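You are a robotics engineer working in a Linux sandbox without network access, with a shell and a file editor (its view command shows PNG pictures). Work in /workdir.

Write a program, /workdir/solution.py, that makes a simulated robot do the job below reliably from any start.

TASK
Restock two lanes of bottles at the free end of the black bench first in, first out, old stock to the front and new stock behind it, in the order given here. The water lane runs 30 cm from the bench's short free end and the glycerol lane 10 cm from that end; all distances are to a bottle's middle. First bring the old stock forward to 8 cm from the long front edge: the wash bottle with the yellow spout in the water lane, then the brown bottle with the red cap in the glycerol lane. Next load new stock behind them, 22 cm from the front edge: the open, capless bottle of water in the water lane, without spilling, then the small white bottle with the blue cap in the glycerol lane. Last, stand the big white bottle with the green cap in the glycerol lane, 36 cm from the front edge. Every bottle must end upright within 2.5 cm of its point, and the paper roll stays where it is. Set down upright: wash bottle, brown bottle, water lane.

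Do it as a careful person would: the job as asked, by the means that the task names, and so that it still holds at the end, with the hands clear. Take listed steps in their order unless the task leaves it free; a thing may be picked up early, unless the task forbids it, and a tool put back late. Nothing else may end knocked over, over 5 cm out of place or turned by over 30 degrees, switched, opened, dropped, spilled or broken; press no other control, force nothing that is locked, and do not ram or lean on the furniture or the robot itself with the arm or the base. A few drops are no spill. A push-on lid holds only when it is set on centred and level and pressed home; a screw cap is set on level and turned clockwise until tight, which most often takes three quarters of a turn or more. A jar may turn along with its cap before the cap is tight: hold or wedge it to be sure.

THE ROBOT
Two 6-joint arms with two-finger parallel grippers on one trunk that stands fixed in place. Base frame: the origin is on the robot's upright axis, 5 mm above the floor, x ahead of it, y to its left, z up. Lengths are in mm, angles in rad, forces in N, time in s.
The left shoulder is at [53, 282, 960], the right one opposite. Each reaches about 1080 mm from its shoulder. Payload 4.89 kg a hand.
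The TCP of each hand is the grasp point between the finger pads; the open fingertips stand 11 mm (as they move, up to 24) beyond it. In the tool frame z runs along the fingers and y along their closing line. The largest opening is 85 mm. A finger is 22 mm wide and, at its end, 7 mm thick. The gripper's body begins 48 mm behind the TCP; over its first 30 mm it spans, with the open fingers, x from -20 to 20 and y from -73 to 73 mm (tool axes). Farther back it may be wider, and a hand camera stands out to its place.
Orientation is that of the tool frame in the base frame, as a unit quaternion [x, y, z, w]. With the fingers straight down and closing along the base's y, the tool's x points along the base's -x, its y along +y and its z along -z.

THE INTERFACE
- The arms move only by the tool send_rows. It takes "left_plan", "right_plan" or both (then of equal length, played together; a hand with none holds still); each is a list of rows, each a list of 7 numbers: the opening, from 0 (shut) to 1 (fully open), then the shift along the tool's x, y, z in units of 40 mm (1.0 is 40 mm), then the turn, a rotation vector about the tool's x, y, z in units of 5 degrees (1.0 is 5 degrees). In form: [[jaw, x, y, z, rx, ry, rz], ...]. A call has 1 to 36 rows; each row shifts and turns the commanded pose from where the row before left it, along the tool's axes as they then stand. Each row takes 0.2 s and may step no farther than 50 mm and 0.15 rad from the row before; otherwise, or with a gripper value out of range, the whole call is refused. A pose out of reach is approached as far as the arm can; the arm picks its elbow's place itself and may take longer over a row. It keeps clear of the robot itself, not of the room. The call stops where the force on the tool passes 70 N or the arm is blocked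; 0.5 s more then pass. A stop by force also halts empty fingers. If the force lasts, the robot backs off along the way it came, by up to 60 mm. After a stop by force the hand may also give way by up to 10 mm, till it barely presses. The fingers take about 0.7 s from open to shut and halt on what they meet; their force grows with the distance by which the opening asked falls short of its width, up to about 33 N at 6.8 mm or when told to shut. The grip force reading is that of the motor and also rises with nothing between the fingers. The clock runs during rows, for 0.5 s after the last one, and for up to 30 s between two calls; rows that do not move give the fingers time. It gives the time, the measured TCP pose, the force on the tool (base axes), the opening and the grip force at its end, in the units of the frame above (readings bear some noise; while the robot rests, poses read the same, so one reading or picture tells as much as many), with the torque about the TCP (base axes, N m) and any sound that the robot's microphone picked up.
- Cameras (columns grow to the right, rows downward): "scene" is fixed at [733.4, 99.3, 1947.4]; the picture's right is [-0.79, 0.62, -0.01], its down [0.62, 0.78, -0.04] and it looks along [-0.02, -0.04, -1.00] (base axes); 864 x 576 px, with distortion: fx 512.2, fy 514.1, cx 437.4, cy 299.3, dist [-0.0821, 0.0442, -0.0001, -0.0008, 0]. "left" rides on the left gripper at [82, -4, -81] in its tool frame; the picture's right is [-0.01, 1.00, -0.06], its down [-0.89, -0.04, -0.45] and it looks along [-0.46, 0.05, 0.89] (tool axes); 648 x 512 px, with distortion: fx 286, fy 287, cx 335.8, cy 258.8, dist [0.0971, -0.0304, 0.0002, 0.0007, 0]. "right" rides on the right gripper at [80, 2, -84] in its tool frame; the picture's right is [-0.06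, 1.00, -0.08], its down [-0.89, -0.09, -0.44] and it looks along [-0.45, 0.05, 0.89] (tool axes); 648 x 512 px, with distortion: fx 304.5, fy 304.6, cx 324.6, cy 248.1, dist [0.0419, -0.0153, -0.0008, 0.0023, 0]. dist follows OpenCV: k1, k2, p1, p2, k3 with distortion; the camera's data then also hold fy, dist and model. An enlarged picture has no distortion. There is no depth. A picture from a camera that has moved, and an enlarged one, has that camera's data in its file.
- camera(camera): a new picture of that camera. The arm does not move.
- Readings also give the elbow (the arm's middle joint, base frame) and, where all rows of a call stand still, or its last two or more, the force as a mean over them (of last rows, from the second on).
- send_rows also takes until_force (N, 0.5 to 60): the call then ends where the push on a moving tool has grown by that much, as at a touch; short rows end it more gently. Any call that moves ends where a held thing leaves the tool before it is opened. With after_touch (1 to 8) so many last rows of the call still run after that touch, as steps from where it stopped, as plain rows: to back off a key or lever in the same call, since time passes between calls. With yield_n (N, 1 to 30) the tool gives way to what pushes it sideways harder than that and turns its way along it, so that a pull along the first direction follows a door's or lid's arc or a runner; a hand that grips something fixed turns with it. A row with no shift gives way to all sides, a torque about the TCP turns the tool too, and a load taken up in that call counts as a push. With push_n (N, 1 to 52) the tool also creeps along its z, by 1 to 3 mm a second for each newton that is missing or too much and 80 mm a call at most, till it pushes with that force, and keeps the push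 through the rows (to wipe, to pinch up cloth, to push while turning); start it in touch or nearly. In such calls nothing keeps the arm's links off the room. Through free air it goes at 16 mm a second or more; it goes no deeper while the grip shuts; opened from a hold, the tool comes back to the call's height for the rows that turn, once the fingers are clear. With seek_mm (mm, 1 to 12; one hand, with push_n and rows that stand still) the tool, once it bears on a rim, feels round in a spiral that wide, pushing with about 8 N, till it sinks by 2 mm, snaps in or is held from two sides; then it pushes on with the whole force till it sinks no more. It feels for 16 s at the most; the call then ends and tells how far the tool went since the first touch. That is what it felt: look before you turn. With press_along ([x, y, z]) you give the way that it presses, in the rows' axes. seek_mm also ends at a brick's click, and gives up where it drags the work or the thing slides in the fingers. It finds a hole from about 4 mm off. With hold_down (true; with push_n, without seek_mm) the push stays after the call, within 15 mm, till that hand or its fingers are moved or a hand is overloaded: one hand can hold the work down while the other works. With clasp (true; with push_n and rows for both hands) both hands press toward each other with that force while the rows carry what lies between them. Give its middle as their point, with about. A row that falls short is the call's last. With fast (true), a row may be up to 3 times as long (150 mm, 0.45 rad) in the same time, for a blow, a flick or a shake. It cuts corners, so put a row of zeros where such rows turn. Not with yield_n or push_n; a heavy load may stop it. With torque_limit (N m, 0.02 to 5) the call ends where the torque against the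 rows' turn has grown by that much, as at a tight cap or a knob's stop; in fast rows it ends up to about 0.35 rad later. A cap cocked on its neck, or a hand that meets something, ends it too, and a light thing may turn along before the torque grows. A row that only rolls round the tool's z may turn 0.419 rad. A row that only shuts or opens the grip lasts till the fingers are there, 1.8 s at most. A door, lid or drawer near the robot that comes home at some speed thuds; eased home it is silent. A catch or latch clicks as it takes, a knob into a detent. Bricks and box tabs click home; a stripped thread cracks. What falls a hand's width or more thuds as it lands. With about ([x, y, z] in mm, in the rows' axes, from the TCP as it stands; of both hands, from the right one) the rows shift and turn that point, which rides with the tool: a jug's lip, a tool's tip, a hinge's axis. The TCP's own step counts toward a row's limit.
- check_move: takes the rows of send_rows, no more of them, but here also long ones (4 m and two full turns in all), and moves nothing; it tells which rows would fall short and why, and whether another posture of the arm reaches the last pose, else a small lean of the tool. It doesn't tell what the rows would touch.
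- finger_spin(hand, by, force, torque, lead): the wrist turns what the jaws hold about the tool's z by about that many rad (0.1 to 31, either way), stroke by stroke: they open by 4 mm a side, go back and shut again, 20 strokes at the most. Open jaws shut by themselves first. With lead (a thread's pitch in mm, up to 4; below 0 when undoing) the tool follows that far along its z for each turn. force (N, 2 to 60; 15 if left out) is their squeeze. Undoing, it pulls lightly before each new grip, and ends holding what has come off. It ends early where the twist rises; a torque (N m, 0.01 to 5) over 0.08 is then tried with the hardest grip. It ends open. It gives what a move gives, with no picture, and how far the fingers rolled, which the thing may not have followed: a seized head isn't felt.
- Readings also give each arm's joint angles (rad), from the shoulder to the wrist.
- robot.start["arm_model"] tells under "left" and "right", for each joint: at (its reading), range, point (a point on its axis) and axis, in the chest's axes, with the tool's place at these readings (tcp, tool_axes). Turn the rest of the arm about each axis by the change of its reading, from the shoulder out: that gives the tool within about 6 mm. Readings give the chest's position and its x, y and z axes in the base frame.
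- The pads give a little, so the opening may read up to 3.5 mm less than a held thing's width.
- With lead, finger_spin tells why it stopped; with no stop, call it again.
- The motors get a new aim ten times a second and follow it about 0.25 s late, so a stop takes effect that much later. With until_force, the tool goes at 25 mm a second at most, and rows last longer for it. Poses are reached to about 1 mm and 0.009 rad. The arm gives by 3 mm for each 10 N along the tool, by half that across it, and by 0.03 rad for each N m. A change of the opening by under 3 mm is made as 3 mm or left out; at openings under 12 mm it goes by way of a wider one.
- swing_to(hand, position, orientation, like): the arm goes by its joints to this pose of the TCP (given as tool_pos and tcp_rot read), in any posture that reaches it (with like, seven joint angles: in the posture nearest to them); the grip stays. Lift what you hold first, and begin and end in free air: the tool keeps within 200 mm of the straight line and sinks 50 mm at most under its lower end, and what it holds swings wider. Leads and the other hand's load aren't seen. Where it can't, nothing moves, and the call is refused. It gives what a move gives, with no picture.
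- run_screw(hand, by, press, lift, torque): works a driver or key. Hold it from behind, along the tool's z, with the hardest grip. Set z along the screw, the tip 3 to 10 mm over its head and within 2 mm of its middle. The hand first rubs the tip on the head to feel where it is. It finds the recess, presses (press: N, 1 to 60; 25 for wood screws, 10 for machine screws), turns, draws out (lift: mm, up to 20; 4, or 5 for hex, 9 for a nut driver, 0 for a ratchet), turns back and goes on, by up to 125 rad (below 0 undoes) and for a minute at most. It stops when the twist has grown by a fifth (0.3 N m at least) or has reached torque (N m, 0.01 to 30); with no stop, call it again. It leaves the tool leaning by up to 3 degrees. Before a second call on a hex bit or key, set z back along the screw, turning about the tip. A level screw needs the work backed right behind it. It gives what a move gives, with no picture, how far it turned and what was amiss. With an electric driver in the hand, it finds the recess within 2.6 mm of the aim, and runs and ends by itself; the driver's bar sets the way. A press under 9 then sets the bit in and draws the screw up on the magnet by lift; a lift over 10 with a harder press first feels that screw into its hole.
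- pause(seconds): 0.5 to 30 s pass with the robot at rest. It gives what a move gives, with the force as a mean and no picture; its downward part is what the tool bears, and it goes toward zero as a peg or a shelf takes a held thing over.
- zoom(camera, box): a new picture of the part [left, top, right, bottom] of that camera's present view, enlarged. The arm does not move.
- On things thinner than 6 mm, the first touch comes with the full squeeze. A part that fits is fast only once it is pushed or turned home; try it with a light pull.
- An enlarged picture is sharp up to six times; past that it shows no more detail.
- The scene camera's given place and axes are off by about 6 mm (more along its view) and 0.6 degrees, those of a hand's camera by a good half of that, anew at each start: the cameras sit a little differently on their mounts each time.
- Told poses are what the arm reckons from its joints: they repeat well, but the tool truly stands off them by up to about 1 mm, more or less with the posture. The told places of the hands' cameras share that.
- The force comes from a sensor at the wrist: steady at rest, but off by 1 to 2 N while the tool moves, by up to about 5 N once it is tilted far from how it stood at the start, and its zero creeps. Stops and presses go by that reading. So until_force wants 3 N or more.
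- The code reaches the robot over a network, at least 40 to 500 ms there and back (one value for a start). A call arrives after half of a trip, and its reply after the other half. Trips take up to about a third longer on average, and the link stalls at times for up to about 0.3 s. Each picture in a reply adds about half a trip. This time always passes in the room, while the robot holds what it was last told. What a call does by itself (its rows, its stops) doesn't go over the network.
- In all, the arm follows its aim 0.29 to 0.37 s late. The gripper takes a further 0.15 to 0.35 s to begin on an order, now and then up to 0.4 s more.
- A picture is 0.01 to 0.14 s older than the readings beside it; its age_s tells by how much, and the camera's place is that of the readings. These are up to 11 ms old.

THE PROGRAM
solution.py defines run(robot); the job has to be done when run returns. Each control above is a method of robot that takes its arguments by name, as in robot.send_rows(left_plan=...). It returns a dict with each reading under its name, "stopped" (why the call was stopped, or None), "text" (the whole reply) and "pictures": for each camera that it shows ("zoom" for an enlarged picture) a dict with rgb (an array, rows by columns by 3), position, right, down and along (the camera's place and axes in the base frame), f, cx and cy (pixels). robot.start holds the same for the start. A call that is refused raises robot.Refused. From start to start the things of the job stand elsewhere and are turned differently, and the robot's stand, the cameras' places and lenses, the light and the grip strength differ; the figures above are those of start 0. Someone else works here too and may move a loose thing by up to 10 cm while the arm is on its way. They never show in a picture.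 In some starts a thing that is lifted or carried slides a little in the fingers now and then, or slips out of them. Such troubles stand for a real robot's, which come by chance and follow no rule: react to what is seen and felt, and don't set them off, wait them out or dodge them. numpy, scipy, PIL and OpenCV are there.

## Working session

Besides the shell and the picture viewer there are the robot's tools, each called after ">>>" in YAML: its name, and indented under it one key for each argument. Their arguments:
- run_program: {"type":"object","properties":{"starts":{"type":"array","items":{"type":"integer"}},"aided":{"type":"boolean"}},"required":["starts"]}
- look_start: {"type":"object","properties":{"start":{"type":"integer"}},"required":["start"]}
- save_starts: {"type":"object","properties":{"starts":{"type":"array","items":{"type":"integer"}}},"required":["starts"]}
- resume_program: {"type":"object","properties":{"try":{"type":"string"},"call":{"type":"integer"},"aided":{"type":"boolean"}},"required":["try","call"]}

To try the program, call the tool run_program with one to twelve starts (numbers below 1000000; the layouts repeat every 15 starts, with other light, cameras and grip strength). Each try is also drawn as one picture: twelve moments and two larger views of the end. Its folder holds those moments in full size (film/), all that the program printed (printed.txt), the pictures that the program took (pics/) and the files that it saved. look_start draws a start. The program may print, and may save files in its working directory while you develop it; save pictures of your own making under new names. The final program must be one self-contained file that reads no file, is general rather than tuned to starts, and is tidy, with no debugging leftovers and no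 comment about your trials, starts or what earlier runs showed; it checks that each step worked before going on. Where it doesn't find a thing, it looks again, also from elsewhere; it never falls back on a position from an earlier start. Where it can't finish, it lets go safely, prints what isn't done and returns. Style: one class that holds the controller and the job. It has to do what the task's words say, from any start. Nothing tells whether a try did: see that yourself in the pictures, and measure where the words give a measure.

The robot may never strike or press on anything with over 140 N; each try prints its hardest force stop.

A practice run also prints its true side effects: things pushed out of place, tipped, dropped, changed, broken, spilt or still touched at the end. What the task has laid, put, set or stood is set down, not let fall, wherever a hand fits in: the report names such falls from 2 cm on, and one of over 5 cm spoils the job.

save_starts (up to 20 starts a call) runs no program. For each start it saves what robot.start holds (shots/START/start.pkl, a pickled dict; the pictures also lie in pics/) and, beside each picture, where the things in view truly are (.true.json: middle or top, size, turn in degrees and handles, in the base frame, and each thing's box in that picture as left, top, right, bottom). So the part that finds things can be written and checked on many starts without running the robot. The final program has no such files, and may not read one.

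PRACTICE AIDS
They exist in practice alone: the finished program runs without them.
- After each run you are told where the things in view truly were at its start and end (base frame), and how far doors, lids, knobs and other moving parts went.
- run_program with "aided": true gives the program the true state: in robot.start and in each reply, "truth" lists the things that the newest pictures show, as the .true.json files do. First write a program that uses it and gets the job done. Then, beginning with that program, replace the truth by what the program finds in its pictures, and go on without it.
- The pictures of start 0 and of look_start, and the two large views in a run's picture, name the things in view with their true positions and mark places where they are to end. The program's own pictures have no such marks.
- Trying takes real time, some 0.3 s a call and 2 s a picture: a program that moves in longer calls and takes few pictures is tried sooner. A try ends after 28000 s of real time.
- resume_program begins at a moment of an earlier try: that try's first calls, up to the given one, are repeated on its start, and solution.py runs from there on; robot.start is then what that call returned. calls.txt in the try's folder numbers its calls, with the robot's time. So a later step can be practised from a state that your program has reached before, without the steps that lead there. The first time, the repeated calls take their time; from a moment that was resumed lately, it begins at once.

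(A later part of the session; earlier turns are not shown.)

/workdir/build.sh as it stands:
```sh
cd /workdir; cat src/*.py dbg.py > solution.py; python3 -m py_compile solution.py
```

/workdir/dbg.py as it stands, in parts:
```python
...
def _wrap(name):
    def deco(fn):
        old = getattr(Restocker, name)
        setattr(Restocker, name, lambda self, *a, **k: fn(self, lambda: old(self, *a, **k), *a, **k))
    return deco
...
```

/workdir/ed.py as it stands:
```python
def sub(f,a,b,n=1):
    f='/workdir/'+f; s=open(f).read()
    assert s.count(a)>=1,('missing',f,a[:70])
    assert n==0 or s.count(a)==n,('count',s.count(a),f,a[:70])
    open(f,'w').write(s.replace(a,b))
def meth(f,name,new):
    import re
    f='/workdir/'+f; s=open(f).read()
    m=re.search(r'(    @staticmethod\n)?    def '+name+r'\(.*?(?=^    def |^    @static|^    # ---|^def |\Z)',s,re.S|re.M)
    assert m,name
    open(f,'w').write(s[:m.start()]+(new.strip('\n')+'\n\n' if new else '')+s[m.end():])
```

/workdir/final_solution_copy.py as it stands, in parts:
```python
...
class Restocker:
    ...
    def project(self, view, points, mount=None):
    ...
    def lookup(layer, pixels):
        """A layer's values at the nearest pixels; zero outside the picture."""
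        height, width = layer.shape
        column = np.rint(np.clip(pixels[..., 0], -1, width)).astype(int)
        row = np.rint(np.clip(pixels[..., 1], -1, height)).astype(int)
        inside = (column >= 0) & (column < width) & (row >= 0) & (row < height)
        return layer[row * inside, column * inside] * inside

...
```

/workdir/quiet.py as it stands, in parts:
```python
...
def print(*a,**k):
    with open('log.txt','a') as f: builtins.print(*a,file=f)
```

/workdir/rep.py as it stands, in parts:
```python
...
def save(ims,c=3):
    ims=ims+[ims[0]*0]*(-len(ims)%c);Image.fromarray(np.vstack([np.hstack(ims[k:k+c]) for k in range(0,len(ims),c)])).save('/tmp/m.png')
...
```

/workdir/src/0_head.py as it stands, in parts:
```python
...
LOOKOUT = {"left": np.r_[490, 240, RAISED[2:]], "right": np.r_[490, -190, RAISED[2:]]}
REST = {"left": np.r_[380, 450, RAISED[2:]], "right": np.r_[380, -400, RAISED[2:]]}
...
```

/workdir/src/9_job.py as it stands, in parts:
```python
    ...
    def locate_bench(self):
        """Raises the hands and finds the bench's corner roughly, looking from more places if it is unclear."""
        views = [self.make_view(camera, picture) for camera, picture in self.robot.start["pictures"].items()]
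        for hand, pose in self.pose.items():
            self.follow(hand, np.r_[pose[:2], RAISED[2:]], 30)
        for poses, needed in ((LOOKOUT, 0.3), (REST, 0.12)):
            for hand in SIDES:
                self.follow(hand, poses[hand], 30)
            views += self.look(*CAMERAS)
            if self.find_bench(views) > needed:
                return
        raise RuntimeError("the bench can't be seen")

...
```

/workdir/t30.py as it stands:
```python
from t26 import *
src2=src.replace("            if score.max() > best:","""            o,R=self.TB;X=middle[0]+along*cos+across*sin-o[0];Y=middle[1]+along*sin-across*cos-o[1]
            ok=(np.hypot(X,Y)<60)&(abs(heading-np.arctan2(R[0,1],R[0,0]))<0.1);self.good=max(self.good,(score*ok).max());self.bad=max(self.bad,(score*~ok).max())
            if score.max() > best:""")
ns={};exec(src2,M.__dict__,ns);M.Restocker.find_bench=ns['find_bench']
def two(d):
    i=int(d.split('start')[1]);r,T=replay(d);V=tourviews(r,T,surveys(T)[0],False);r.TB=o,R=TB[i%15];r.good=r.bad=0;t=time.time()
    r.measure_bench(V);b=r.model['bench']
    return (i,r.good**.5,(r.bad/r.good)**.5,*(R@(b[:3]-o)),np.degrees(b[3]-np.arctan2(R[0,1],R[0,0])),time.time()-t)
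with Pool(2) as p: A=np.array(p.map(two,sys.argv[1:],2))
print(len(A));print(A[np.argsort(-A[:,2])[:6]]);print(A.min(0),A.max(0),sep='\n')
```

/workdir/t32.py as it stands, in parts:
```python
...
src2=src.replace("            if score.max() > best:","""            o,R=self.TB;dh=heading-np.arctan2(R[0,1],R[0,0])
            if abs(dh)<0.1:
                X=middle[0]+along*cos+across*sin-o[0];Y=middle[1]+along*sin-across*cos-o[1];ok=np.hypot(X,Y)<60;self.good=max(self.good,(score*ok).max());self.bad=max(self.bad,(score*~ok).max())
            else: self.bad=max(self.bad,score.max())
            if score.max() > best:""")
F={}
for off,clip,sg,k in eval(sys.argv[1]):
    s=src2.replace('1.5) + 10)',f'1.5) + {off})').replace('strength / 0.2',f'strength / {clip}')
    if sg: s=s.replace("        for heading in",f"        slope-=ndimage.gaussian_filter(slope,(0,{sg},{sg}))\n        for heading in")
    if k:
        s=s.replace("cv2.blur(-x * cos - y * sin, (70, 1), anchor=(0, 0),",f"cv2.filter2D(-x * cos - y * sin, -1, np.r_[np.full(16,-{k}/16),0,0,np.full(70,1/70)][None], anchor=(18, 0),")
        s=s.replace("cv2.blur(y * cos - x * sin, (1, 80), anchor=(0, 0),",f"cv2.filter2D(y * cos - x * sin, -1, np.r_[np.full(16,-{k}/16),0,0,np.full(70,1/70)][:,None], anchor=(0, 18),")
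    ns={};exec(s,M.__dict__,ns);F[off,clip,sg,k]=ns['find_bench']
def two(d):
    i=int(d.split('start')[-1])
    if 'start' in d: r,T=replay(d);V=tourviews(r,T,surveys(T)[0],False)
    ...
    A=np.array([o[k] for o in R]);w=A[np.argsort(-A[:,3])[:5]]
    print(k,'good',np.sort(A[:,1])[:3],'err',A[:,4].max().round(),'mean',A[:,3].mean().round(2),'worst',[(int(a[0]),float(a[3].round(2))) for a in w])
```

View /tmp/m.png

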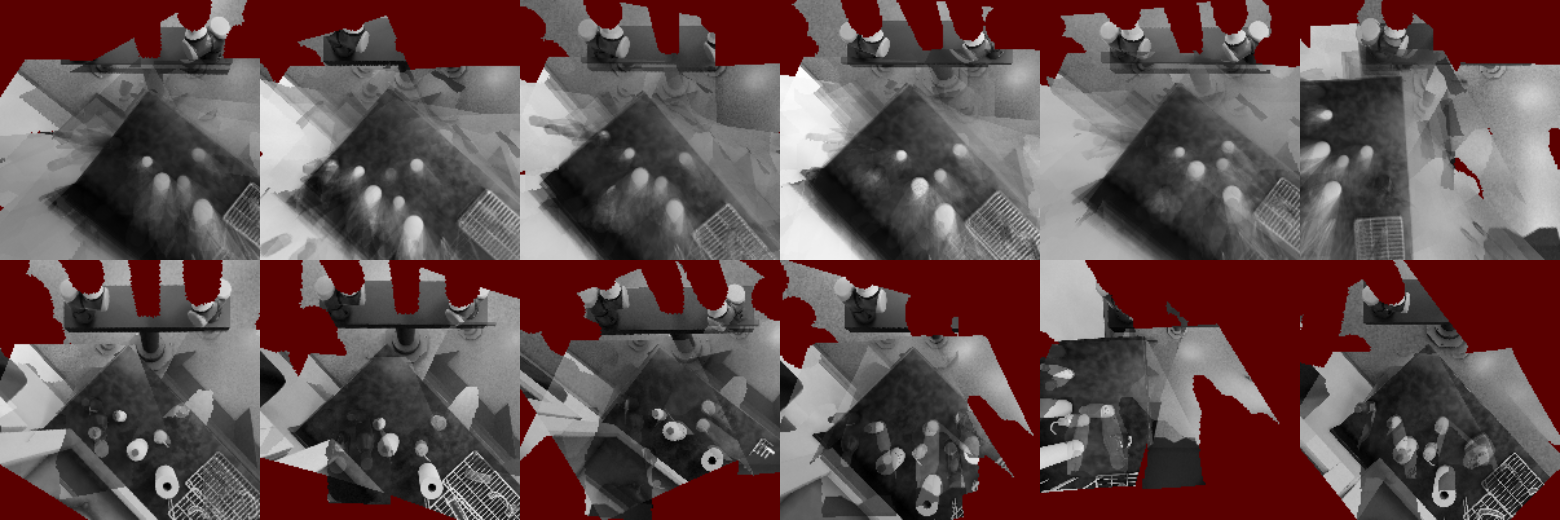

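```bash
cd /workdir && python3 - <<'EOF'
s=open('t32.py').read()
a=s.index('for off,clip,sg');b=s.index('def two')
s=s[:a]+'''for off,clip,sg,k in eval(sys.argv[1]):
    s=src2.replace('1.5) + 10)',f'1.5) + {off})').replace('strength / 0.2',f'strength / {clip}')
    if sg: s=s.replace("        for heading in",f"        slope-=ndimage.gaussian_filter(slope,(0,{sg},{sg}))\\n        for heading in")
    if k:
        s=s.replace("cv2.blur(-x * cos - y * sin,",f"cv2.blur(-x*cos-y*sin-{k}*abs(y*cos-x*sin),")
        s=s.replace("cv2.blur(y * cos - x * sin,",f"cv2.blur(y*cos-x*sin-{k}*abs(x*cos+y*sin),")
    ns={};exec(s,M.__dict__,ns);F[off,clip,sg,k]=ns['find_bench']
'''+s[b:]
open('t32.py','w').write(s)
EOF
time OMP_NUM_THREADS=1 OPENBLAS_NUM_THREADS=1 python3 t32.py "[(o,0.2,s,k) for o in (50,100) for s in (0,2,4) for k in (0.25,0.5,0.8)]" runs/022_start405 runs/021_start339 runs/015_start1012 runs/017_start136512 runs/018_start203 runs/018_start210 runs/022_start406 5022 7101 7028 7082 1 7114 7084 46 7026 59 19 32 7007 7067 7070 7098 16 31 2 3
```

```text
(50, 0.2, 0, 0.25) good [0.12 0.14 0.14] err 25.0 mean 0.61 worst [(-405, 0.82), (7101, 0.81), (7028, 0.78), (-136512, 0.77), (5022, 0.76)]
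(50, 0.2, 0, 0.5) good [0.11 0.13 0.14] err 25.0 mean 0.57 worst [(-405, 0.78), (7101, 0.78), (-136512, 0.74), (7028, 0.73), (-1012, 0.71)]
(50, 0.2, 0, 0.8) good [0.1  0.12 0.13] err 25.0 mean 0.52 worst [(7101, 0.73), (5022, 0.72), (-405, 0.72), (-136512, 0.7), (7028, 0.68)]
(50, 0.2, 2, 0.25) good [0.06 0.07 0.08] err 25.0 mean 0.51 worst [(7028, 0.74), (-339, 0.7), (7084, 0.69), (-203, 0.69), (5022, 0.68)]
(50, 0.2, 2, 0.5) good [0.06 0.07 0.07] err 31.0 mean 0.44 worst [(7028, 0.73), (5022, 0.64), (-203, 0.64), (7084, 0.63), (-339, 0.6)]
(50, 0.2, 2, 0.8) good [0.05 0.06 0.07] err 31.0 mean 0.37 worst [(7028, 0.75), (5022, 0.64), (-203, 0.58), (7026, 0.56), (46, 0.54)]
(50, 0.2, 4, 0.25) good [0.08 0.1  0.1 ] err 31.0 mean 0.53 worst [(-203, 0.8), (7028, 0.79), (-339, 0.78), (5022, 0.72), (7084, 0.67)]
(50, 0.2, 4, 0.5) good [0.07 0.09 0.1 ] err 31.0 mean 0.47 worst [(7028, 0.8), (-339, 0.72), (-203, 0.72), (5022, 0.63), (7084, 0.61)]
(50, 0.2, 4, 0.8) good [0.07 0.08 0.09] err 31.0 mean 0.41 worst [(7028, 0.82), (5022, 0.65), (-203, 0.64), (-339, 0.63), (46, 0.55)]
(100, 0.2, 0, 0.25) good [0.1  0.12 0.12] err 31.0 mean 0.6 worst [(-405, 0.79), (7101, 0.78), (1, 0.77), (-136512, 0.76), (-339, 0.75)]
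(100, 0.2, 0, 0.5) good [0.09 0.11 0.11] err 31.0 mean 0.56 worst [(-405, 0.75), (7101, 0.75), (1, 0.73), (-136512, 0.73), (7028, 0.7)]
(100, 0.2, 0, 0.8) good [0.08 0.11 0.11] err 31.0 mean 0.52 worst [(-405, 0.71), (7101, 0.71), (-136512, 0.7), (1, 0.69), (5022, 0.68)]
(100, 0.2, 2, 0.25) good [0.05 0.07 0.07] err 31.0 mean 0.52 worst [(5022, 0.72), (46, 0.7), (7026, 0.7), (7084, 0.7), (7028, 0.7)]
(100, 0.2, 2, 0.5) good [0.05 0.06 0.06] err 31.0 mean 0.46 worst [(5022, 0.67), (7026, 0.67), (46, 0.66), (7028, 0.65), (7084, 0.65)]
(100, 0.2, 2, 0.8) good [0.04 0.06 0.06] err 31.0 mean 0.39 worst [(7028, 0.66), (7026, 0.63), (5022, 0.61), (46, 0.61), (7084, 0.57)]
(100, 0.2, 4, 0.25) good [0.07 0.09 0.09] err 31.0 mean 0.53 worst [(-203, 0.78), (1, 0.74), (7028, 0.74), (-339, 0.73), (46, 0.7)]
(100, 0.2, 4, 0.5) good [0.06 0.09 0.09] err 31.0 mean 0.48 worst [(7028, 0.74), (-203, 0.7), (1, 0.68), (-339, 0.68), (46, 0.67)]
(100, 0.2, 4, 0.8) good [0.06 0.08 0.08] err 31.0 mean 0.42 worst [(7028, 0.74), (46, 0.63), (-203, 0.62), (-339, 0.59), (5022, 0.59)]
real	2m0.511s
user	3m52.101s
sys	0m2.309s
```

```bash
cd /workdir && python3 - <<'EOF'
from ed import *
meth('src/5_find.py','find_bench','''
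    def plan_edges(self, views, grid):
        """The sharp changes of brightness along x and y on a level grid, summed over the views."""
        slope = np.zeros((2, *grid.shape[:2]), np.float32)
        for view in views:
            shade = np.log(cv2.GaussianBlur(view["rgb"].mean(2), (0, 0), 1.5) + 60)
            pixels = self.project(view, grid)
            plan = np.where(self.lookup(view["open"], pixels), self.lookup(shade, pixels), np.nan)
            change = np.nan_to_num(np.gradient(plan))
            strength, sight = np.hypot(*change), np.moveaxis(view["position"] - grid, -1, 0)
            # Seen aslant from its light side, an edge may as well be a dark panel under the top.
            doubtful = (change * sight[:2]).sum(0) > 0.5 * sight[2] * strength
            slope += change / np.maximum(strength / 0.2, 1) * np.where(doubtful, 0.25, 1)
        return slope - ndimage.gaussian_filter(slope, (0, 2, 2))

    def find_bench(self, views):
        """Seeks the corner where two long, straight dark-to-light edges meet; returns their strength."""
        cell, half = 8.0, 100
        axis = np.arange(-half, half + 1) * cell
        along, across = np.meshgrid(axis, axis, indexing="ij")
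        best = 0
        for height in (865, 885, 905):
            middle = np.array([600.0, -100.0, height])
            slope = self.plan_edges(views, np.stack([along, across, 0 * along], -1) + middle)
            for heading in np.radians(np.arange(-30, 120, 1.0)):
                cos, sin = np.cos(heading), np.sin(heading)
                rows = ((along * cos + across * sin) / cell + half).astype(np.float32)
                columns = ((along * sin - across * cos) / cell + half).astype(np.float32)
                x, y = (cv2.remap(part, columns, rows, cv2.INTER_LINEAR) for part in slope)
                to_end, to_front = -x * cos - y * sin, y * cos - x * sin
                from_corner = {"anchor": (0, 0), "borderType": cv2.BORDER_CONSTANT}
                end = cv2.blur(to_end - 0.8 * abs(to_front), (70, 1), **from_corner)
                front = cv2.blur(to_front - 0.8 * abs(to_end), (1, 80), **from_corner)
                score = np.maximum(end, 0) * np.maximum(front, 0)
                if score.max() > best:
                    best, index = score.max(), score.argmax()
                    u, v = along.flat[index], across.flat[index]
                    self.model["bench"] = np.r_[middle + [u * cos + v * sin, u * sin - v * cos, 0], heading]
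        return np.sqrt(best)
''')
EOF
export OMP_NUM_THREADS=1 OPENBLAS_NUM_THREADS=1; time python3 t30.py runs/01[45789]_* runs/02[12]_*; sed -i "s/print(k,'good'/print(k,np.percentile(A[:,1],[5,25,50]),'badmax',A[:,2].max(),'good'/" t32.py; time python3 t32.py "[(0,0.2,0,0)]" $(ls shots)
```

```text
64
[[  203.       0.31     0.57    -5.18    -2.78    -0.16    -0.11     1.17]
 [63004.       0.42     0.53    -2.29     1.01    -1.98    -0.13     1.18]
 [  409.       0.26     0.5     -4.27     2.08    -0.19     0.07     1.13]
 [  301.       0.51     0.5      3.42     4.96     0.39     0.11     1.14]
 [  406.       0.52     0.46    -2.69     0.16    -3.03    -0.08     1.13]
 [  333.       0.32     0.46     1.92    -3.17     5.52    -0.19     1.09]]
[ 75.     0.26   0.21  -8.13 -12.97 -10.78  -0.4    1.09]
[147014.        0.7       0.57      7.68      6.4       8.69      0.49      1.26]
(0, 0.2, 0, 0) [0.08 0.11 0.13] badmax 0.06910930933223818 good [0.05 0.06 0.07] err 31.0 mean 0.3 worst [(7028, 0.72), (7116, 0.64), (5022, 0.63), (7006, 0.62), (26, 0.61)]
real	1m2.758s
user	2m0.928s
sys	0m2.221s

real	0m43.981s
user	1m24.917s
sys	0m1.094s
```

```bash
cd /workdir && python3 - <<'EOF'
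from ed import *
sub('src/9_job.py','((LOOKOUT, 0.3), (REST, 0.12))','((LOOKOUT, 0.13), (REST, 0.05))')
open('dbg.py','a').write('''@_wrap('find_bench')
def _(self, go, views):
    r = go(); self.note('BENCH', len(views), round(float(r), 3), self.model['bench']); return r
''')
EOF
sh build.sh && echo built
```

```text
built
```

>>> run_program:
  starts: [5022,7028,7116,7006,7101,7082,7084,7113]

```text
start 5022: the program ran to its end; ended at 554 s after 292 calls; force stops 0; side effects: none; picture: runs/031_start5022/film.png
truly, at the start (base frame, mm): wash bottle middle [889.0, 94.0, 993.0], turned -138.0 degrees; glycerol bottle middle [692.0, -307.0, 978.0], turned 53.0 degrees; water bottle middle [728.0, 206.0, 973.0], turned 79.0 degrees; glycerol bottle middle [758.0, -153.0, 958.0], turned 179.0 degrees; glycerol bottle middle [944.0, -41.0, 1003.0], turned -55.0 degrees; specimen jar middle [855.0, -288.0, 933.0], turned 64.0 degrees
truly, at the end (base frame, mm): wash bottle middle [598.0, 46.0, 993.0], turned -148.0 degrees; wash worktop top [1081.0, 143.0, 883.0], turned -136.0 degrees; glycerol bottle middle [446.0, -96.0, 978.0], turned 52.0 degrees; water bottle middle [687.0, -58.0, 973.0], turned 78.0 degrees; glycerol bottle middle [543.0, -196.0, 958.0], turned 178.0 degrees; glycerol bottle middle [640.0, -298.0, 1003.0], turned -58.0 degrees
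All five bottles stand in their places.
goals [590  43] [446 -96] [687 -58] [ 543 -197] [ 640 -298] 314 MB surveys 1 grips 5

start 7028: the program ran to its end; ended at 532 s after 354 calls; force stops 0; side effects: none; picture: runs/031_start7028/film.png
truly, at the start (base frame, mm): wash bottle middle [820.0, 231.0, 990.0], turned -142.0 degrees; glycerol bottle middle [668.0, -216.0, 981.0], turned 16.0 degrees; water bottle middle [707.0, 257.0, 976.0], turned -48.0 degrees; glycerol bottle middle [738.0, -37.0, 961.0], turned -82.0 degrees; glycerol bottle middle [841.0, 65.0, 1006.0], turned 155.0 degrees
truly, at the end (base frame, mm): wash bottle middle [572.0, 136.0, 990.0], turned -165.0 degrees; glycerol bottle middle [441.0, -20.0, 981.0], turned 13.0 degrees; water bottle middle [674.0, 53.0, 976.0], turned -45.0 degrees; glycerol bottle middle [551.0, -106.0, 961.0], turned -123.0 degrees; glycerol bottle middle [660.0, -192.0, 1006.0], turned 142.0 degrees
All five bottles stand in their places.
goals [562 139] [439 -19] [673  52] [ 550 -105] [ 660 -191] 354 MB surveys 1 grips 7

start 7116: the program ran to its end; ended at 557 s after 328 calls; force stops 0; side effects: none; picture: runs/031_start7116/film.png
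truly, at the start (base frame, mm): wash bottle middle [959.0, 114.0, 986.0], turned -137.0 degrees; glycerol bottle middle [763.0, -265.0, 970.0], turned 57.0 degrees; water bottle middle [799.0, 203.0, 965.0], turned -96.0 degrees; glycerol bottle middle [808.0, -142.0, 950.0], turned -69.0 degrees; glycerol bottle middle [919.0, -79.0, 995.0], turned 133.0 degrees; specimen jar middle [896.0, -383.0, 930.0], turned 49.0 degrees
truly, at the end (base frame, mm): wash bottle middle [596.0, 50.0, 986.0], turned -153.0 degrees; wash worktop top [1082.0, 141.0, 876.0], turned -137.0 degrees; glycerol bottle middle [444.0, -88.0, 970.0], turned 51.0 degrees; water bottle middle [684.0, -54.0, 965.0], turned -98.0 degrees; glycerol bottle middle [540.0, -190.0, 950.0], turned -44.0 degrees; glycerol bottle middle [634.0, -294.0, 995.0], turned 136.0 degrees
All five bottles stand in their places.
goals [590  48] [444 -89] [685 -54] [ 539 -191] [ 635 -293] 318 MB surveys 1 grips 6

start 7006: the program ran to its end; ended at 517 s after 327 calls; force stops 0; side effects: none; picture: runs/031_start7006/film.png
truly, at the start (base frame, mm): wash bottle middle [805.0, -637.0, 984.0], turned 163.0 degrees; wash worktop top [1010.0, -574.0, 886.0], turned -176.0 degrees; glycerol bottle middle [370.0, -778.0, 981.0], turned -43.0 degrees; water bottle middle [735.0, -490.0, 976.0], turned -159.0 degrees; glycerol bottle middle [508.0, -730.0, 961.0], turned -152.0 degrees; glycerol bottle middle [719.0, -762.0, 1006.0], turned -6.0 degrees
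truly, at the end (base frame, mm): wash bottle middle [580.0, -330.0, 984.0], turned -177.0 degrees; wash worktop top [1010.0, -574.0, 886.0], turned -176.0 degrees; glycerol bottle middle [370.0, -345.0, 981.0], turned -20.0 degrees; water bottle middle [578.0, -473.0, 976.0], turned -159.0 degrees; glycerol bottle middle [377.0, -485.0, 961.0], turned -149.0 degrees; glycerol bottle middle [390.0, -625.0, 1006.0], turned 6.0 degrees
All five bottles stand in their places.
goals [ 569 -333] [ 369 -346] [ 578 -473] [ 378 -485] [ 387 -625] 341 MB surveys 1 grips 6

start 7101: the program ran to its end; ended at 552 s after 329 calls; force stops 0; side effects: none; picture: runs/031_start7101/film.png
truly, at the start (base frame, mm): wash bottle middle [959.0, 114.0, 986.0], turned -137.0 degrees; glycerol bottle middle [763.0, -265.0, 970.0], turned 57.0 degrees; water bottle middle [799.0, 203.0, 965.0], turned -96.0 degrees; glycerol bottle middle [808.0, -141.0, 950.0], turned -69.0 degrees; glycerol bottle middle [919.0, -79.0, 995.0], turned 133.0 degrees; specimen jar middle [896.0, -382.0, 930.0], turned 49.0 degrees
truly, at the end (base frame, mm): wash bottle middle [596.0, 50.0, 986.0], turned -153.0 degrees; wash worktop top [1082.0, 141.0, 876.0], turned -137.0 degrees; glycerol bottle middle [441.0, -87.0, 970.0], turned 52.0 degrees; water bottle middle [685.0, -54.0, 965.0], turned -101.0 degrees; glycerol bottle middle [539.0, -190.0, 950.0], turned -51.0 degrees; glycerol bottle middle [635.0, -294.0, 995.0], turned 137.0 degrees
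All five bottles stand in their places.
goals [590  48] [444 -89] [685 -54] [ 539 -191] [ 635 -293] 323 MB surveys 1 grips 6

start 7082: the program ran to its end; ended at 486 s after 293 calls; force stops 0; side effects: none; picture: runs/031_start7082/film.png
truly, at the start (base frame, mm): wash bottle middle [976.0, -8.0, 977.0], turned -147.0 degrees; wash worktop top [1095.0, 186.0, 879.0], turned -135.0 degrees; glycerol bottle middle [773.0, -439.0, 974.0], turned 64.0 degrees; water bottle middle [826.0, 49.0, 969.0], turned 80.0 degrees; glycerol bottle middle [825.0, -282.0, 954.0], turned 1.0 degrees; glycerol bottle middle [1007.0, -169.0, 999.0], turned -148.0 degrees; empty jar middle [772.0, 233.0, 949.0], turned -9.0 degrees
truly, at the end (base frame, mm): wash bottle middle [610.0, 87.0, 977.0], turned -133.0 degrees; wash worktop top [1095.0, 186.0, 879.0], turned -135.0 degrees; glycerol bottle middle [463.0, -60.0, 974.0], turned 104.0 degrees; water bottle middle [704.0, -20.0, 969.0], turned 81.0 degrees; glycerol bottle middle [560.0, -160.0, 954.0], turned 23.0 degrees; glycerol bottle middle [659.0, -259.0, 999.0], turned -168.0 degrees
All five bottles stand in their places.
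goals [607  80] [464 -60] [705 -20] [ 562 -160] [ 660 -260] 329 MB surveys 1 grips 5

start 7084: the program ran to its end; ended at 454 s after 293 calls; force stops 0; side effects: none; picture: runs/031_start7084/film.png
truly, at the start (base frame, mm): wash bottle middle [971.0, -83.0, 992.0], turned -134.0 degrees; wash worktop top [1088.0, 120.0, 888.0], turned -137.0 degrees; glycerol bottle middle [698.0, -469.0, 983.0], turned 143.0 degrees; water bottle middle [804.0, -24.0, 978.0], turned 60.0 degrees; glycerol bottle middle [787.0, -308.0, 963.0], turned 99.0 degrees; glycerol bottle middle [937.0, -232.0, 1008.0], turned -45.0 degrees; lid middle [931.0, 189.0, 1154.0], turned -54.0 degrees; laundry detergent middle [931.0, 189.0, 1029.0], turned -54.0 degrees
truly, at the end (base frame, mm): wash bottle middle [598.0, 39.0, 992.0], turned -114.0 degrees; wash worktop top [1088.0, 120.0, 888.0], turned -137.0 degrees; glycerol bottle middle [446.0, -104.0, 983.0], turned -177.0 degrees; water bottle middle [691.0, -72.0, 978.0], turned 61.0 degrees; glycerol bottle middle [543.0, -210.0, 963.0], turned 114.0 degrees; glycerol bottle middle [636.0, -309.0, 1008.0], turned -59.0 degrees
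All five bottles stand in their places.
goals [597  31] [ 449 -104] [691 -73] [ 544 -208] [ 638 -311] 325 MB surveys 1 grips 5

start 7113: the program ran to its end; ended at 491 s after 290 calls; force stops 0; side effects: none; picture: runs/031_start7113/film.png
truly, at the start (base frame, mm): wash bottle middle [989.0, -7.0, 984.0], turned -150.0 degrees; wash worktop top [1105.0, 151.0, 875.0], turned -136.0 degrees; glycerol bottle middle [713.0, -343.0, 970.0], turned 175.0 degrees; water bottle middle [856.0, 34.0, 965.0], turned 17.0 degrees; glycerol bottle middle [792.0, -218.0, 950.0], turned 141.0 degrees; glycerol bottle middle [918.0, -150.0, 995.0], turned -17.0 degrees
truly, at the end (base frame, mm): wash bottle middle [621.0, 58.0, 984.0], turned -143.0 degrees; wash worktop top [1105.0, 151.0, 875.0], turned -136.0 degrees; glycerol bottle middle [469.0, -87.0, 970.0], turned 174.0 degrees; water bottle middle [710.0, -49.0, 965.0], turned 17.0 degrees; glycerol bottle middle [565.0, -188.0, 950.0], turned 154.0 degrees; glycerol bottle middle [661.0, -286.0, 995.0], turned -10.0 degrees
All five bottles stand in their places.
goals [613  53] [469 -86] [710 -48] [ 566 -187] [ 663 -288] 335 MB surveys 1 grips 5
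```

```bash
cd /workdir && for d in runs/031_*; do echo $d $(grep BENCH $d/log.txt | awk '{print $3":"$4}') $(grep -c "tight travel\|NO TRAVEL\|NOT AS" $d/log.txt); done; cat src/*.py > solution.py && python3 -m py_compile solution.py && awk 'length>118{print FNR": "length}' solution.py; grep -n "open(\|pickle\|truth\|fit_bench" solution.py; md5sum solution.py; sed -n 58,82p solution.py; grep -n -A16 "def locate_bench" solution.py
```

```text
runs/031_start5022 6:0.267 19:0.364 0
runs/031_start7006 6:0.195 19:0.509 0
runs/031_start7028 6:0.128 9:0.174 19:0.462 0
runs/031_start7082 6:0.253 19:0.415 0
runs/031_start7084 6:0.261 19:0.376 0
runs/031_start7101 6:0.23 19:0.451 0
runs/031_start7113 6:0.36 19:0.394 0
runs/031_start7116 6:0.175 19:0.417 0
6dc4aacd95f50f6a3ce118b6430a4a34  solution.py
# The map of the other things on the bench: its cell, its extent in cells, and the height that
# is taken as filled wherever the cameras haven't seen through.
CELL = 7.0
MAP_SHAPE = (143, 96)
MAP_RIM = 16
CLUTTER_HEIGHT = 300.0

# Handling.  The fingertips' lowest corner (tool frame) goes GRIP_DEPTH below a bottle's top.
# The bottle travels just clear of the bench: if it slides down, it lands while still in the fingers.
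FINGER_CORNER = np.array([11.0, 0.0, 22.0])
GRIP_DEPTH = 21.0
LIFT = np.array([0, 0, 10.0, 0, 0, 0])
POSE_SCALE = np.array([1, 1, 1, 150, 150, 60])

# Poses high up and near the robot: from where the hands seek the bench, and where they wait.
RAISED = np.array([0, 0, 1260, 0, np.pi / 2, 0])
LOOKOUT = {"left": np.r_[490, 240, RAISED[2:]], "right": np.r_[490, -190, RAISED[2:]]}
REST = {"left": np.r_[380, 450, RAISED[2:]], "right": np.r_[380, -400, RAISED[2:]]}

UP = np.array([0.0, 0.0, 1.0])


class Restocker:
    """Looks at the bench, plans each bottle's way round the other things and moves it."""

1101:    def locate_bench(self):
1102-        """Raises the hands and finds the bench's corner roughly, looking from more places if it is unclear."""
1103-        views = [self.make_view(camera, picture) for camera, picture in self.robot.start["pictures"].items()]
1104-        for hand, pose in self.pose.items():
1105-            self.follow(hand, np.r_[pose[:2], RAISED[2:]], 30)
1106-        for poses, needed in ((LOOKOUT, 0.13), (REST, 0.05)):
1107-            for hand in SIDES:
1108-                self.follow(hand, poses[hand], 30)
1109-            views += self.look(*CAMERAS)
1110-            if self.find_bench(views) > needed:
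1111-                return
1112-        raise RuntimeError("the bench can't be seen")
1113-
1114-    def take_steps(self):
1115-        """Always works on the first bottle in the order that isn't seen to stand in its place."""
1116-        goes, blocked, previous = dict.fromkeys(PLACES, 0), 0, None
1117-        while not all(map(self.in_place, PLACES)):
```

>>> run_program:
  starts: [210000,220021,230027,240003,250009,260015,270006,280012,290018,300009,310015,320021]

```text
start 210000: the program ran to its end; ended at 445 s after 284 calls; force stops 0; side effects: none; picture: runs/032_start210000/film.png
truly, at the start (base frame, mm): wash bottle middle [937.0, 242.0, 978.0], turned -150.0 degrees; wash worktop top [1071.0, 370.0, 875.0], turned -128.0 degrees; glycerol bottle middle [681.0, -185.0, 970.0], turned 31.0 degrees; water bottle middle [752.0, 327.0, 965.0], turned 99.0 degrees; glycerol bottle middle [794.0, 9.0, 950.0], turned -99.0 degrees; glycerol bottle middle [917.0, 100.0, 995.0], turned 57.0 degrees
truly, at the end (base frame, mm): wash bottle middle [601.0, 214.0, 978.0], turned -121.0 degrees; wash worktop top [1071.0, 370.0, 875.0], turned -128.0 degrees; glycerol bottle middle [476.0, 47.0, 970.0], turned 33.0 degrees; water bottle middle [709.0, 116.0, 965.0], turned 97.0 degrees; glycerol bottle middle [585.0, -39.0, 950.0], turned -89.0 degrees; glycerol bottle middle [693.0, -126.0, 995.0], turned 49.0 degrees
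All five bottles stand in their places.

start 220021: the program ran to its end; ended at 496 s after 292 calls; force stops 0; side effects: none; picture: runs/032_start220021/film.png
truly, at the start (base frame, mm): wash bottle middle [805.0, -637.0, 984.0], turned 163.0 degrees; wash worktop top [1010.0, -574.0, 886.0], turned -176.0 degrees; glycerol bottle middle [370.0, -778.0, 981.0], turned -43.0 degrees; water bottle middle [735.0, -490.0, 976.0], turned -159.0 degrees; glycerol bottle middle [508.0, -730.0, 961.0], turned -152.0 degrees; glycerol bottle middle [719.0, -762.0, 1006.0], turned -6.0 degrees
truly, at the end (base frame, mm): wash bottle middle [578.0, -331.0, 984.0], turned -175.0 degrees; wash worktop top [1010.0, -574.0, 886.0], turned -176.0 degrees; glycerol bottle middle [369.0, -348.0, 981.0], turned -21.0 degrees; water bottle middle [579.0, -475.0, 976.0], turned -159.0 degrees; glycerol bottle middle [381.0, -488.0, 961.0], turned -153.0 degrees; glycerol bottle middle [387.0, -627.0, 1006.0], turned -51.0 degrees
All five bottles stand in their places.

start 230027: the program ran to its end; ended at 616 s after 359 calls; force stops 0; side effects: none; picture: runs/032_start230027/film.png
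truly, at the start (base frame, mm): wash bottle middle [976.0, -8.0, 977.0], turned -147.0 degrees; wash worktop top [1095.0, 186.0, 879.0], turned -135.0 degrees; glycerol bottle middle [773.0, -440.0, 974.0], turned 64.0 degrees; water bottle middle [826.0, 49.0, 969.0], turned 80.0 degrees; glycerol bottle middle [825.0, -282.0, 954.0], turned 1.0 degrees; glycerol bottle middle [1007.0, -169.0, 999.0], turned -148.0 degrees; empty jar middle [772.0, 233.0, 949.0], turned -9.0 degrees
truly, at the end (base frame, mm): wash bottle middle [611.0, 88.0, 977.0], turned -133.0 degrees; wash worktop top [1095.0, 186.0, 879.0], turned -135.0 degrees; glycerol bottle middle [462.0, -59.0, 974.0], turned 99.0 degrees; water bottle middle [702.0, -19.0, 969.0], turned 77.0 degrees; glycerol bottle middle [559.0, -159.0, 954.0], turned 23.0 degrees; glycerol bottle middle [660.0, -258.0, 999.0], turned -168.0 degrees
All five bottles stand in their places.

start 240003: the program ran to its end; ended at 561 s after 290 calls; force stops 0; side effects: none; picture: runs/032_start240003/film.png
truly, at the start (base frame, mm): wash bottle middle [989.0, -7.0, 984.0], turned -151.0 degrees; wash worktop top [1105.0, 151.0, 875.0], turned -136.0 degrees; glycerol bottle middle [713.0, -344.0, 970.0], turned 175.0 degrees; water bottle middle [856.0, 34.0, 965.0], turned 17.0 degrees; glycerol bottle middle [792.0, -218.0, 950.0], turned 141.0 degrees; glycerol bottle middle [918.0, -150.0, 995.0], turned -17.0 degrees; specimen jar middle [779.0, 196.0, 942.0], turned -46.0 degrees
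truly, at the end (base frame, mm): wash bottle middle [621.0, 59.0, 984.0], turned -143.0 degrees; wash worktop top [1105.0, 151.0, 875.0], turned -136.0 degrees; glycerol bottle middle [470.0, -85.0, 970.0], turned 174.0 degrees; water bottle middle [710.0, -49.0, 965.0], turned 16.0 degrees; glycerol bottle middle [566.0, -186.0, 950.0], turned 154.0 degrees; glycerol bottle middle [663.0, -289.0, 995.0], turned -11.0 degrees
All five bottles stand in their places.

start 250009: the program ran to its end; ended at 452 s after 292 calls; force stops 0; side effects: none; picture: runs/032_start250009/film.png
truly, at the start (base frame, mm): wash bottle middle [971.0, -83.0, 992.0], turned -134.0 degrees; wash worktop top [1088.0, 120.0, 888.0], turned -137.0 degrees; glycerol bottle middle [698.0, -469.0, 983.0], turned 143.0 degrees; water bottle middle [804.0, -24.0, 978.0], turned 60.0 degrees; glycerol bottle middle [787.0, -308.0, 963.0], turned 99.0 degrees; glycerol bottle middle [937.0, -232.0, 1008.0], turned -45.0 degrees
truly, at the end (base frame, mm): wash bottle middle [595.0, 40.0, 992.0], turned -114.0 degrees; wash worktop top [1088.0, 120.0, 888.0], turned -137.0 degrees; glycerol bottle middle [449.0, -105.0, 983.0], turned -177.0 degrees; water bottle middle [688.0, -75.0, 978.0], turned 61.0 degrees; glycerol bottle middle [541.0, -206.0, 963.0], turned 114.0 degrees; glycerol bottle middle [638.0, -308.0, 1008.0], turned -59.0 degrees
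All five bottles stand in their places.

start 260015: the program ran to its end; ended at 3415 s after 1936 calls; force stops 0; side effects: none; picture: runs/032_start260015/film.png
truly, at the start (base frame, mm): wash bottle middle [1027.0, 246.0, 992.0], turned -127.0 degrees; glycerol bottle middle [768.0, -146.0, 978.0], turned -122.0 degrees; water bottle middle [848.0, 281.0, 973.0], turned 149.0 degrees; glycerol bottle middle [850.0, -29.0, 958.0], turned 139.0 degrees; glycerol bottle middle [964.0, 76.0, 1003.0], turned 88.0 degrees
truly, at the end (base frame, mm): wash bottle middle [639.0, 151.0, 992.0], turned -142.0 degrees; wash worktop top [1113.0, 290.0, 883.0], turned -131.0 degrees; glycerol bottle middle [501.0, -6.0, 978.0], turned -123.0 degrees; water bottle middle [739.0, 55.0, 973.0], turned 147.0 degrees; glycerol bottle middle [607.0, -98.0, 958.0], turned 144.0 degrees; glycerol bottle middle [714.0, -187.0, 1003.0], turned 78.0 degrees
All five bottles stand in their places.

start 270006: the program ran to its end; ended at 456 s after 293 calls; force stops 0; side effects: none; picture: runs/032_start270006/film.png
truly, at the start (base frame, mm): wash bottle middle [959.0, 114.0, 986.0], turned -137.0 degrees; wash worktop top [1082.0, 141.0, 876.0], turned -137.0 degrees; glycerol bottle middle [763.0, -265.0, 970.0], turned 57.0 degrees; water bottle middle [799.0, 203.0, 965.0], turned -96.0 degrees; glycerol bottle middle [808.0, -141.0, 950.0], turned -69.0 degrees; glycerol bottle middle [919.0, -79.0, 995.0], turned 133.0 degrees
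truly, at the end (base frame, mm): wash bottle middle [596.0, 50.0, 986.0], turned -153.0 degrees; wash worktop top [1082.0, 141.0, 876.0], turned -137.0 degrees; glycerol bottle middle [443.0, -88.0, 970.0], turned 52.0 degrees; water bottle middle [685.0, -54.0, 965.0], turned -98.0 degrees; glycerol bottle middle [538.0, -191.0, 950.0], turned -52.0 degrees; glycerol bottle middle [635.0, -293.0, 995.0], turned 136.0 degrees
All five bottles stand in their places.

start 280012: the program ran to its end; ended at 552 s after 339 calls; force stops 0; side effects: none; picture: runs/032_start280012/film.png
truly, at the start (base frame, mm): wash bottle middle [939.0, -23.0, 973.0], turned -149.0 degrees; glycerol bottle middle [644.0, -378.0, 970.0], turned -115.0 degrees; water bottle middle [780.0, 120.0, 965.0], turned 78.0 degrees; glycerol bottle middle [748.0, -226.0, 950.0], turned 131.0 degrees; glycerol bottle middle [887.0, -159.0, 995.0], turned 131.0 degrees
truly, at the end (base frame, mm): wash bottle middle [652.0, 5.0, 973.0], turned -154.0 degrees; glycerol bottle middle [493.0, -127.0, 970.0], turned -113.0 degrees; water bottle middle [735.0, -104.0, 965.0], turned 74.0 degrees; glycerol bottle middle [585.0, -234.0, 950.0], turned 119.0 degrees; glycerol bottle middle [676.0, -339.0, 995.0], turned 129.0 degrees
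All five bottles stand in their places.

start 290018: the program ran to its end; ended at 453 s after 284 calls; force stops 0; side effects: none; picture: runs/032_start290018/film.png
truly, at the start (base frame, mm): wash bottle middle [820.0, 231.0, 990.0], turned -142.0 degrees; glycerol bottle middle [668.0, -216.0, 981.0], turned 16.0 degrees; water bottle middle [707.0, 257.0, 976.0], turned -48.0 degrees; glycerol bottle middle [738.0, -37.0, 961.0], turned -82.0 degrees; glycerol bottle middle [841.0, 65.0, 1006.0], turned 155.0 degrees
truly, at the end (base frame, mm): wash bottle middle [573.0, 139.0, 990.0], turned -165.0 degrees; glycerol bottle middle [440.0, -18.0, 981.0], turned 13.0 degrees; water bottle middle [673.0, 53.0, 976.0], turned -49.0 degrees; glycerol bottle middle [552.0, -104.0, 961.0], turned -123.0 degrees; glycerol bottle middle [659.0, -191.0, 1006.0], turned 148.0 degrees
All five bottles stand in their places.

start 300009: the program ran to its end; ended at 554 s after 336 calls; force stops 0; side effects: none; picture: runs/032_start300009/film.png
truly, at the start (base frame, mm): wash bottle middle [1049.0, -33.0, 987.0], turned -124.0 degrees; wash worktop top [1086.0, 209.0, 881.0], turned -132.0 degrees; glycerol bottle middle [814.0, -448.0, 976.0], turned -118.0 degrees; water bottle middle [815.0, 65.0, 971.0], turned -69.0 degrees; glycerol bottle middle [854.0, -290.0, 956.0], turned 65.0 degrees; glycerol bottle middle [991.0, -203.0, 1001.0], turned 143.0 degrees
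truly, at the end (base frame, mm): wash bottle middle [606.0, 80.0, 987.0], turned -120.0 degrees; wash worktop top [1086.0, 209.0, 881.0], turned -132.0 degrees; glycerol bottle middle [469.0, -77.0, 976.0], turned -79.0 degrees; water bottle middle [706.0, -20.0, 971.0], turned -66.0 degrees; glycerol bottle middle [574.0, -169.0, 956.0], turned 89.0 degrees; glycerol bottle middle [679.0, -262.0, 1001.0], turned 136.0 degrees
All five bottles stand in their places.

start 310015: the program ran to its end; ended at 480 s after 296 calls; force stops 0; side effects: none; picture: runs/032_start310015/film.png
truly, at the start (base frame, mm): wash bottle middle [1017.0, 195.0, 988.0], turned -133.0 degrees; wash worktop top [1121.0, 264.0, 888.0], turned -134.0 degrees; glycerol bottle middle [739.0, -245.0, 983.0], turned 125.0 degrees; water bottle middle [826.0, 296.0, 978.0], turned -55.0 degrees; glycerol bottle middle [852.0, -47.0, 963.0], turned -125.0 degrees; glycerol bottle middle [979.0, 44.0, 1008.0], turned 31.0 degrees
truly, at the end (base frame, mm): wash bottle middle [639.0, 155.0, 988.0], turned -141.0 degrees; wash worktop top [1121.0, 264.0, 888.0], turned -134.0 degrees; glycerol bottle middle [491.0, 8.0, 983.0], turned 126.0 degrees; water bottle middle [731.0, 52.0, 978.0], turned -59.0 degrees; glycerol bottle middle [592.0, -92.0, 963.0], turned -114.0 degrees; glycerol bottle middle [691.0, -187.0, 1008.0], turned 21.0 degrees
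All five bottles stand in their places.

start 320021: the program ran to its end; ended at 531 s after 318 calls; force stops 0; side effects: none; picture: runs/032_start320021/film.png
truly, at the start (base frame, mm): wash bottle middle [877.0, -30.0, 985.0], turned -166.0 degrees; wash worktop top [1089.0, 68.0, 880.0], turned -142.0 degrees; glycerol bottle middle [646.0, -374.0, 974.0], turned 172.0 degrees; water bottle middle [755.0, 70.0, 969.0], turned -147.0 degrees; glycerol bottle middle [742.0, -274.0, 954.0], turned -92.0 degrees; glycerol bottle middle [921.0, -194.0, 999.0], turned -63.0 degrees
truly, at the end (base frame, mm): wash bottle middle [597.0, 20.0, 985.0], turned -161.0 degrees; wash worktop top [1089.0, 68.0, 880.0], turned -142.0 degrees; glycerol bottle middle [435.0, -107.0, 974.0], turned 170.0 degrees; water bottle middle [677.0, -93.0, 969.0], turned -171.0 degrees; glycerol bottle middle [520.0, -216.0, 954.0], turned -76.0 degrees; glycerol bottle middle [608.0, -327.0, 999.0], turned -56.0 degrees
All five bottles stand in their places.
```

```bash
cd /workdir && cp solution.py final_solution_copy.py && ls runs/032_start260015/pics/*.png | wc -l && python3 - <<'EOF'
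import glob
from PIL import Image
F=sorted(glob.glob('runs/032_start260015/pics/*.png'),key=lambda f:int(f.split('/')[-1].split('_')[0]))
s=''.join(f.split('_')[-1][0] for f in F).replace('slr','S');print(s)
S=[f for f in F if 'scene' in f]
im=Image.new('RGB',(1500,500))
for k,f in enumerate((S[2],S[4])): im.paste(Image.open(f).resize((750,500)),(750*k,0));print(f)
im.save('/tmp/m.png')
EOF
```

```text
648
SSllllllllllrrrrrrSllllllllllrrrrrrSSllllllrrrrrrrrrrSlllllllrrrrrrrrrSSlllllllrrrrrrrrrSllllllllrrrrrrrrSSllllllllllrrrrrrSlllllllrrrrrrrrrSSSSlSSllllllllrrrrrrrrSllllllrrrrrrrrrrSSlllllllllrrrrrrrSlllllllrrrrrrrrrSSlllllllllllrrrrrSlllllllrrrrrrrrrSSSSlSSlllllllrrrrrrrrrSlllllllllrrrrrrrSSllllllllllrrrrrrSllllllllllrrrrrrSSlllllllrrrrrrrrrSlllllllllllrrrrrSSSSlSSllllllllrrrrrrrrSllllllllllrrrrrrSSlllllllllrrrrrrrSllllllllrrrrrrrrSSlllllllllrrrrrrrSlllllllllrrrrrrrSSSSrSSSSllllllllllrrrrrrSlllllllrrrrrrrrrSSSSlS
runs/032_start260015/pics/083_scene.png
runs/032_start260015/pics/157_scene.png
```

View /tmp/m.png

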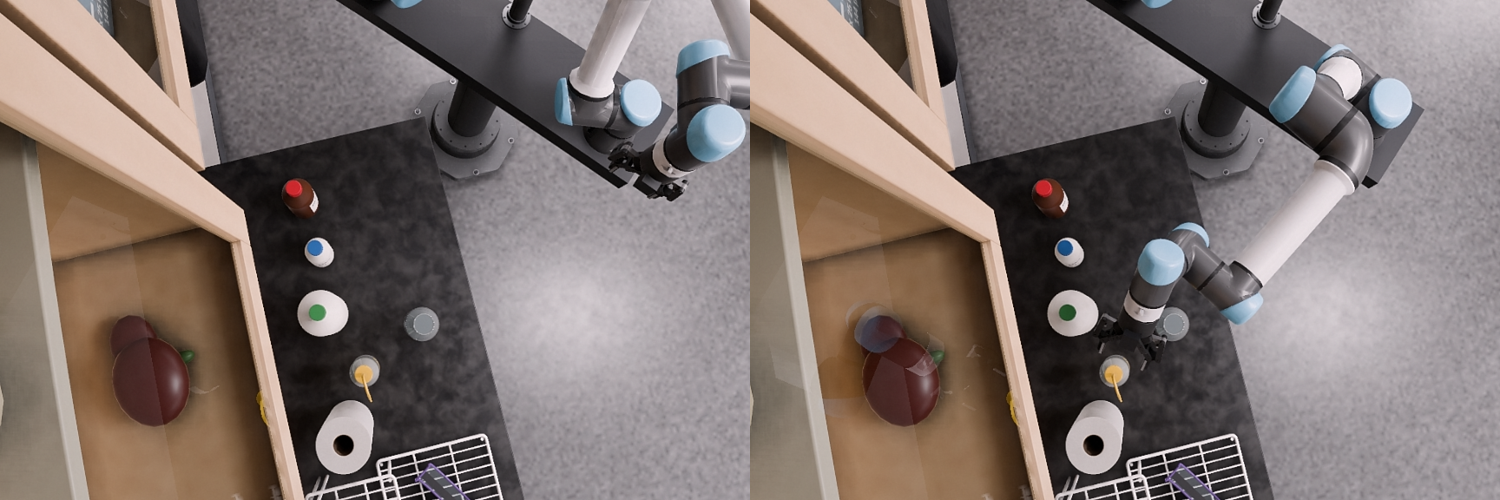

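```bash
cd /workdir && sh build.sh && cat >> solution.py <<'EOF'
@_wrap('move_bottle')
def _(self, go, plan):
    go(); raise RuntimeError('cut short on purpose')
EOF
echo ok
```

```text
ok
```

>>> run_program:
  starts: [260015]

```text
start 260015: the program ran to its end; ended at 244 s after 132 calls; force stops 0; side effects: none; picture: runs/033_start260015/film.png
truly, at the start (base frame, mm): wash bottle middle [1027.0, 246.0, 992.0], turned -127.0 degrees; glycerol bottle middle [768.0, -146.0, 978.0], turned -122.0 degrees; water bottle middle [848.0, 281.0, 973.0], turned 149.0 degrees; glycerol bottle middle [850.0, -29.0, 958.0], turned 139.0 degrees; glycerol bottle middle [964.0, 76.0, 1003.0], turned 88.0 degrees
truly, at the end (base frame, mm): wash bottle middle [1027.0, 246.0, 992.0], turned -127.0 degrees; glycerol bottle middle [768.0, -146.0, 978.0], turned -122.0 degrees; water bottle middle [848.0, 281.0, 973.0], turned 149.0 degrees; glycerol bottle middle [850.0, -29.0, 958.0], turned 139.0 degrees; glycerol bottle middle [964.0, 76.0, 1003.0], turned 88.0 degrees
Stopped: cut short on purpose. Not in place: wash bottle, brown bottle, open water bottle, small white bottle, big white bottle.
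goals [631 146] [500  -5] [737  54] [606 -97] [ 711 -189] 352 MB surveys 2 grips 0
```

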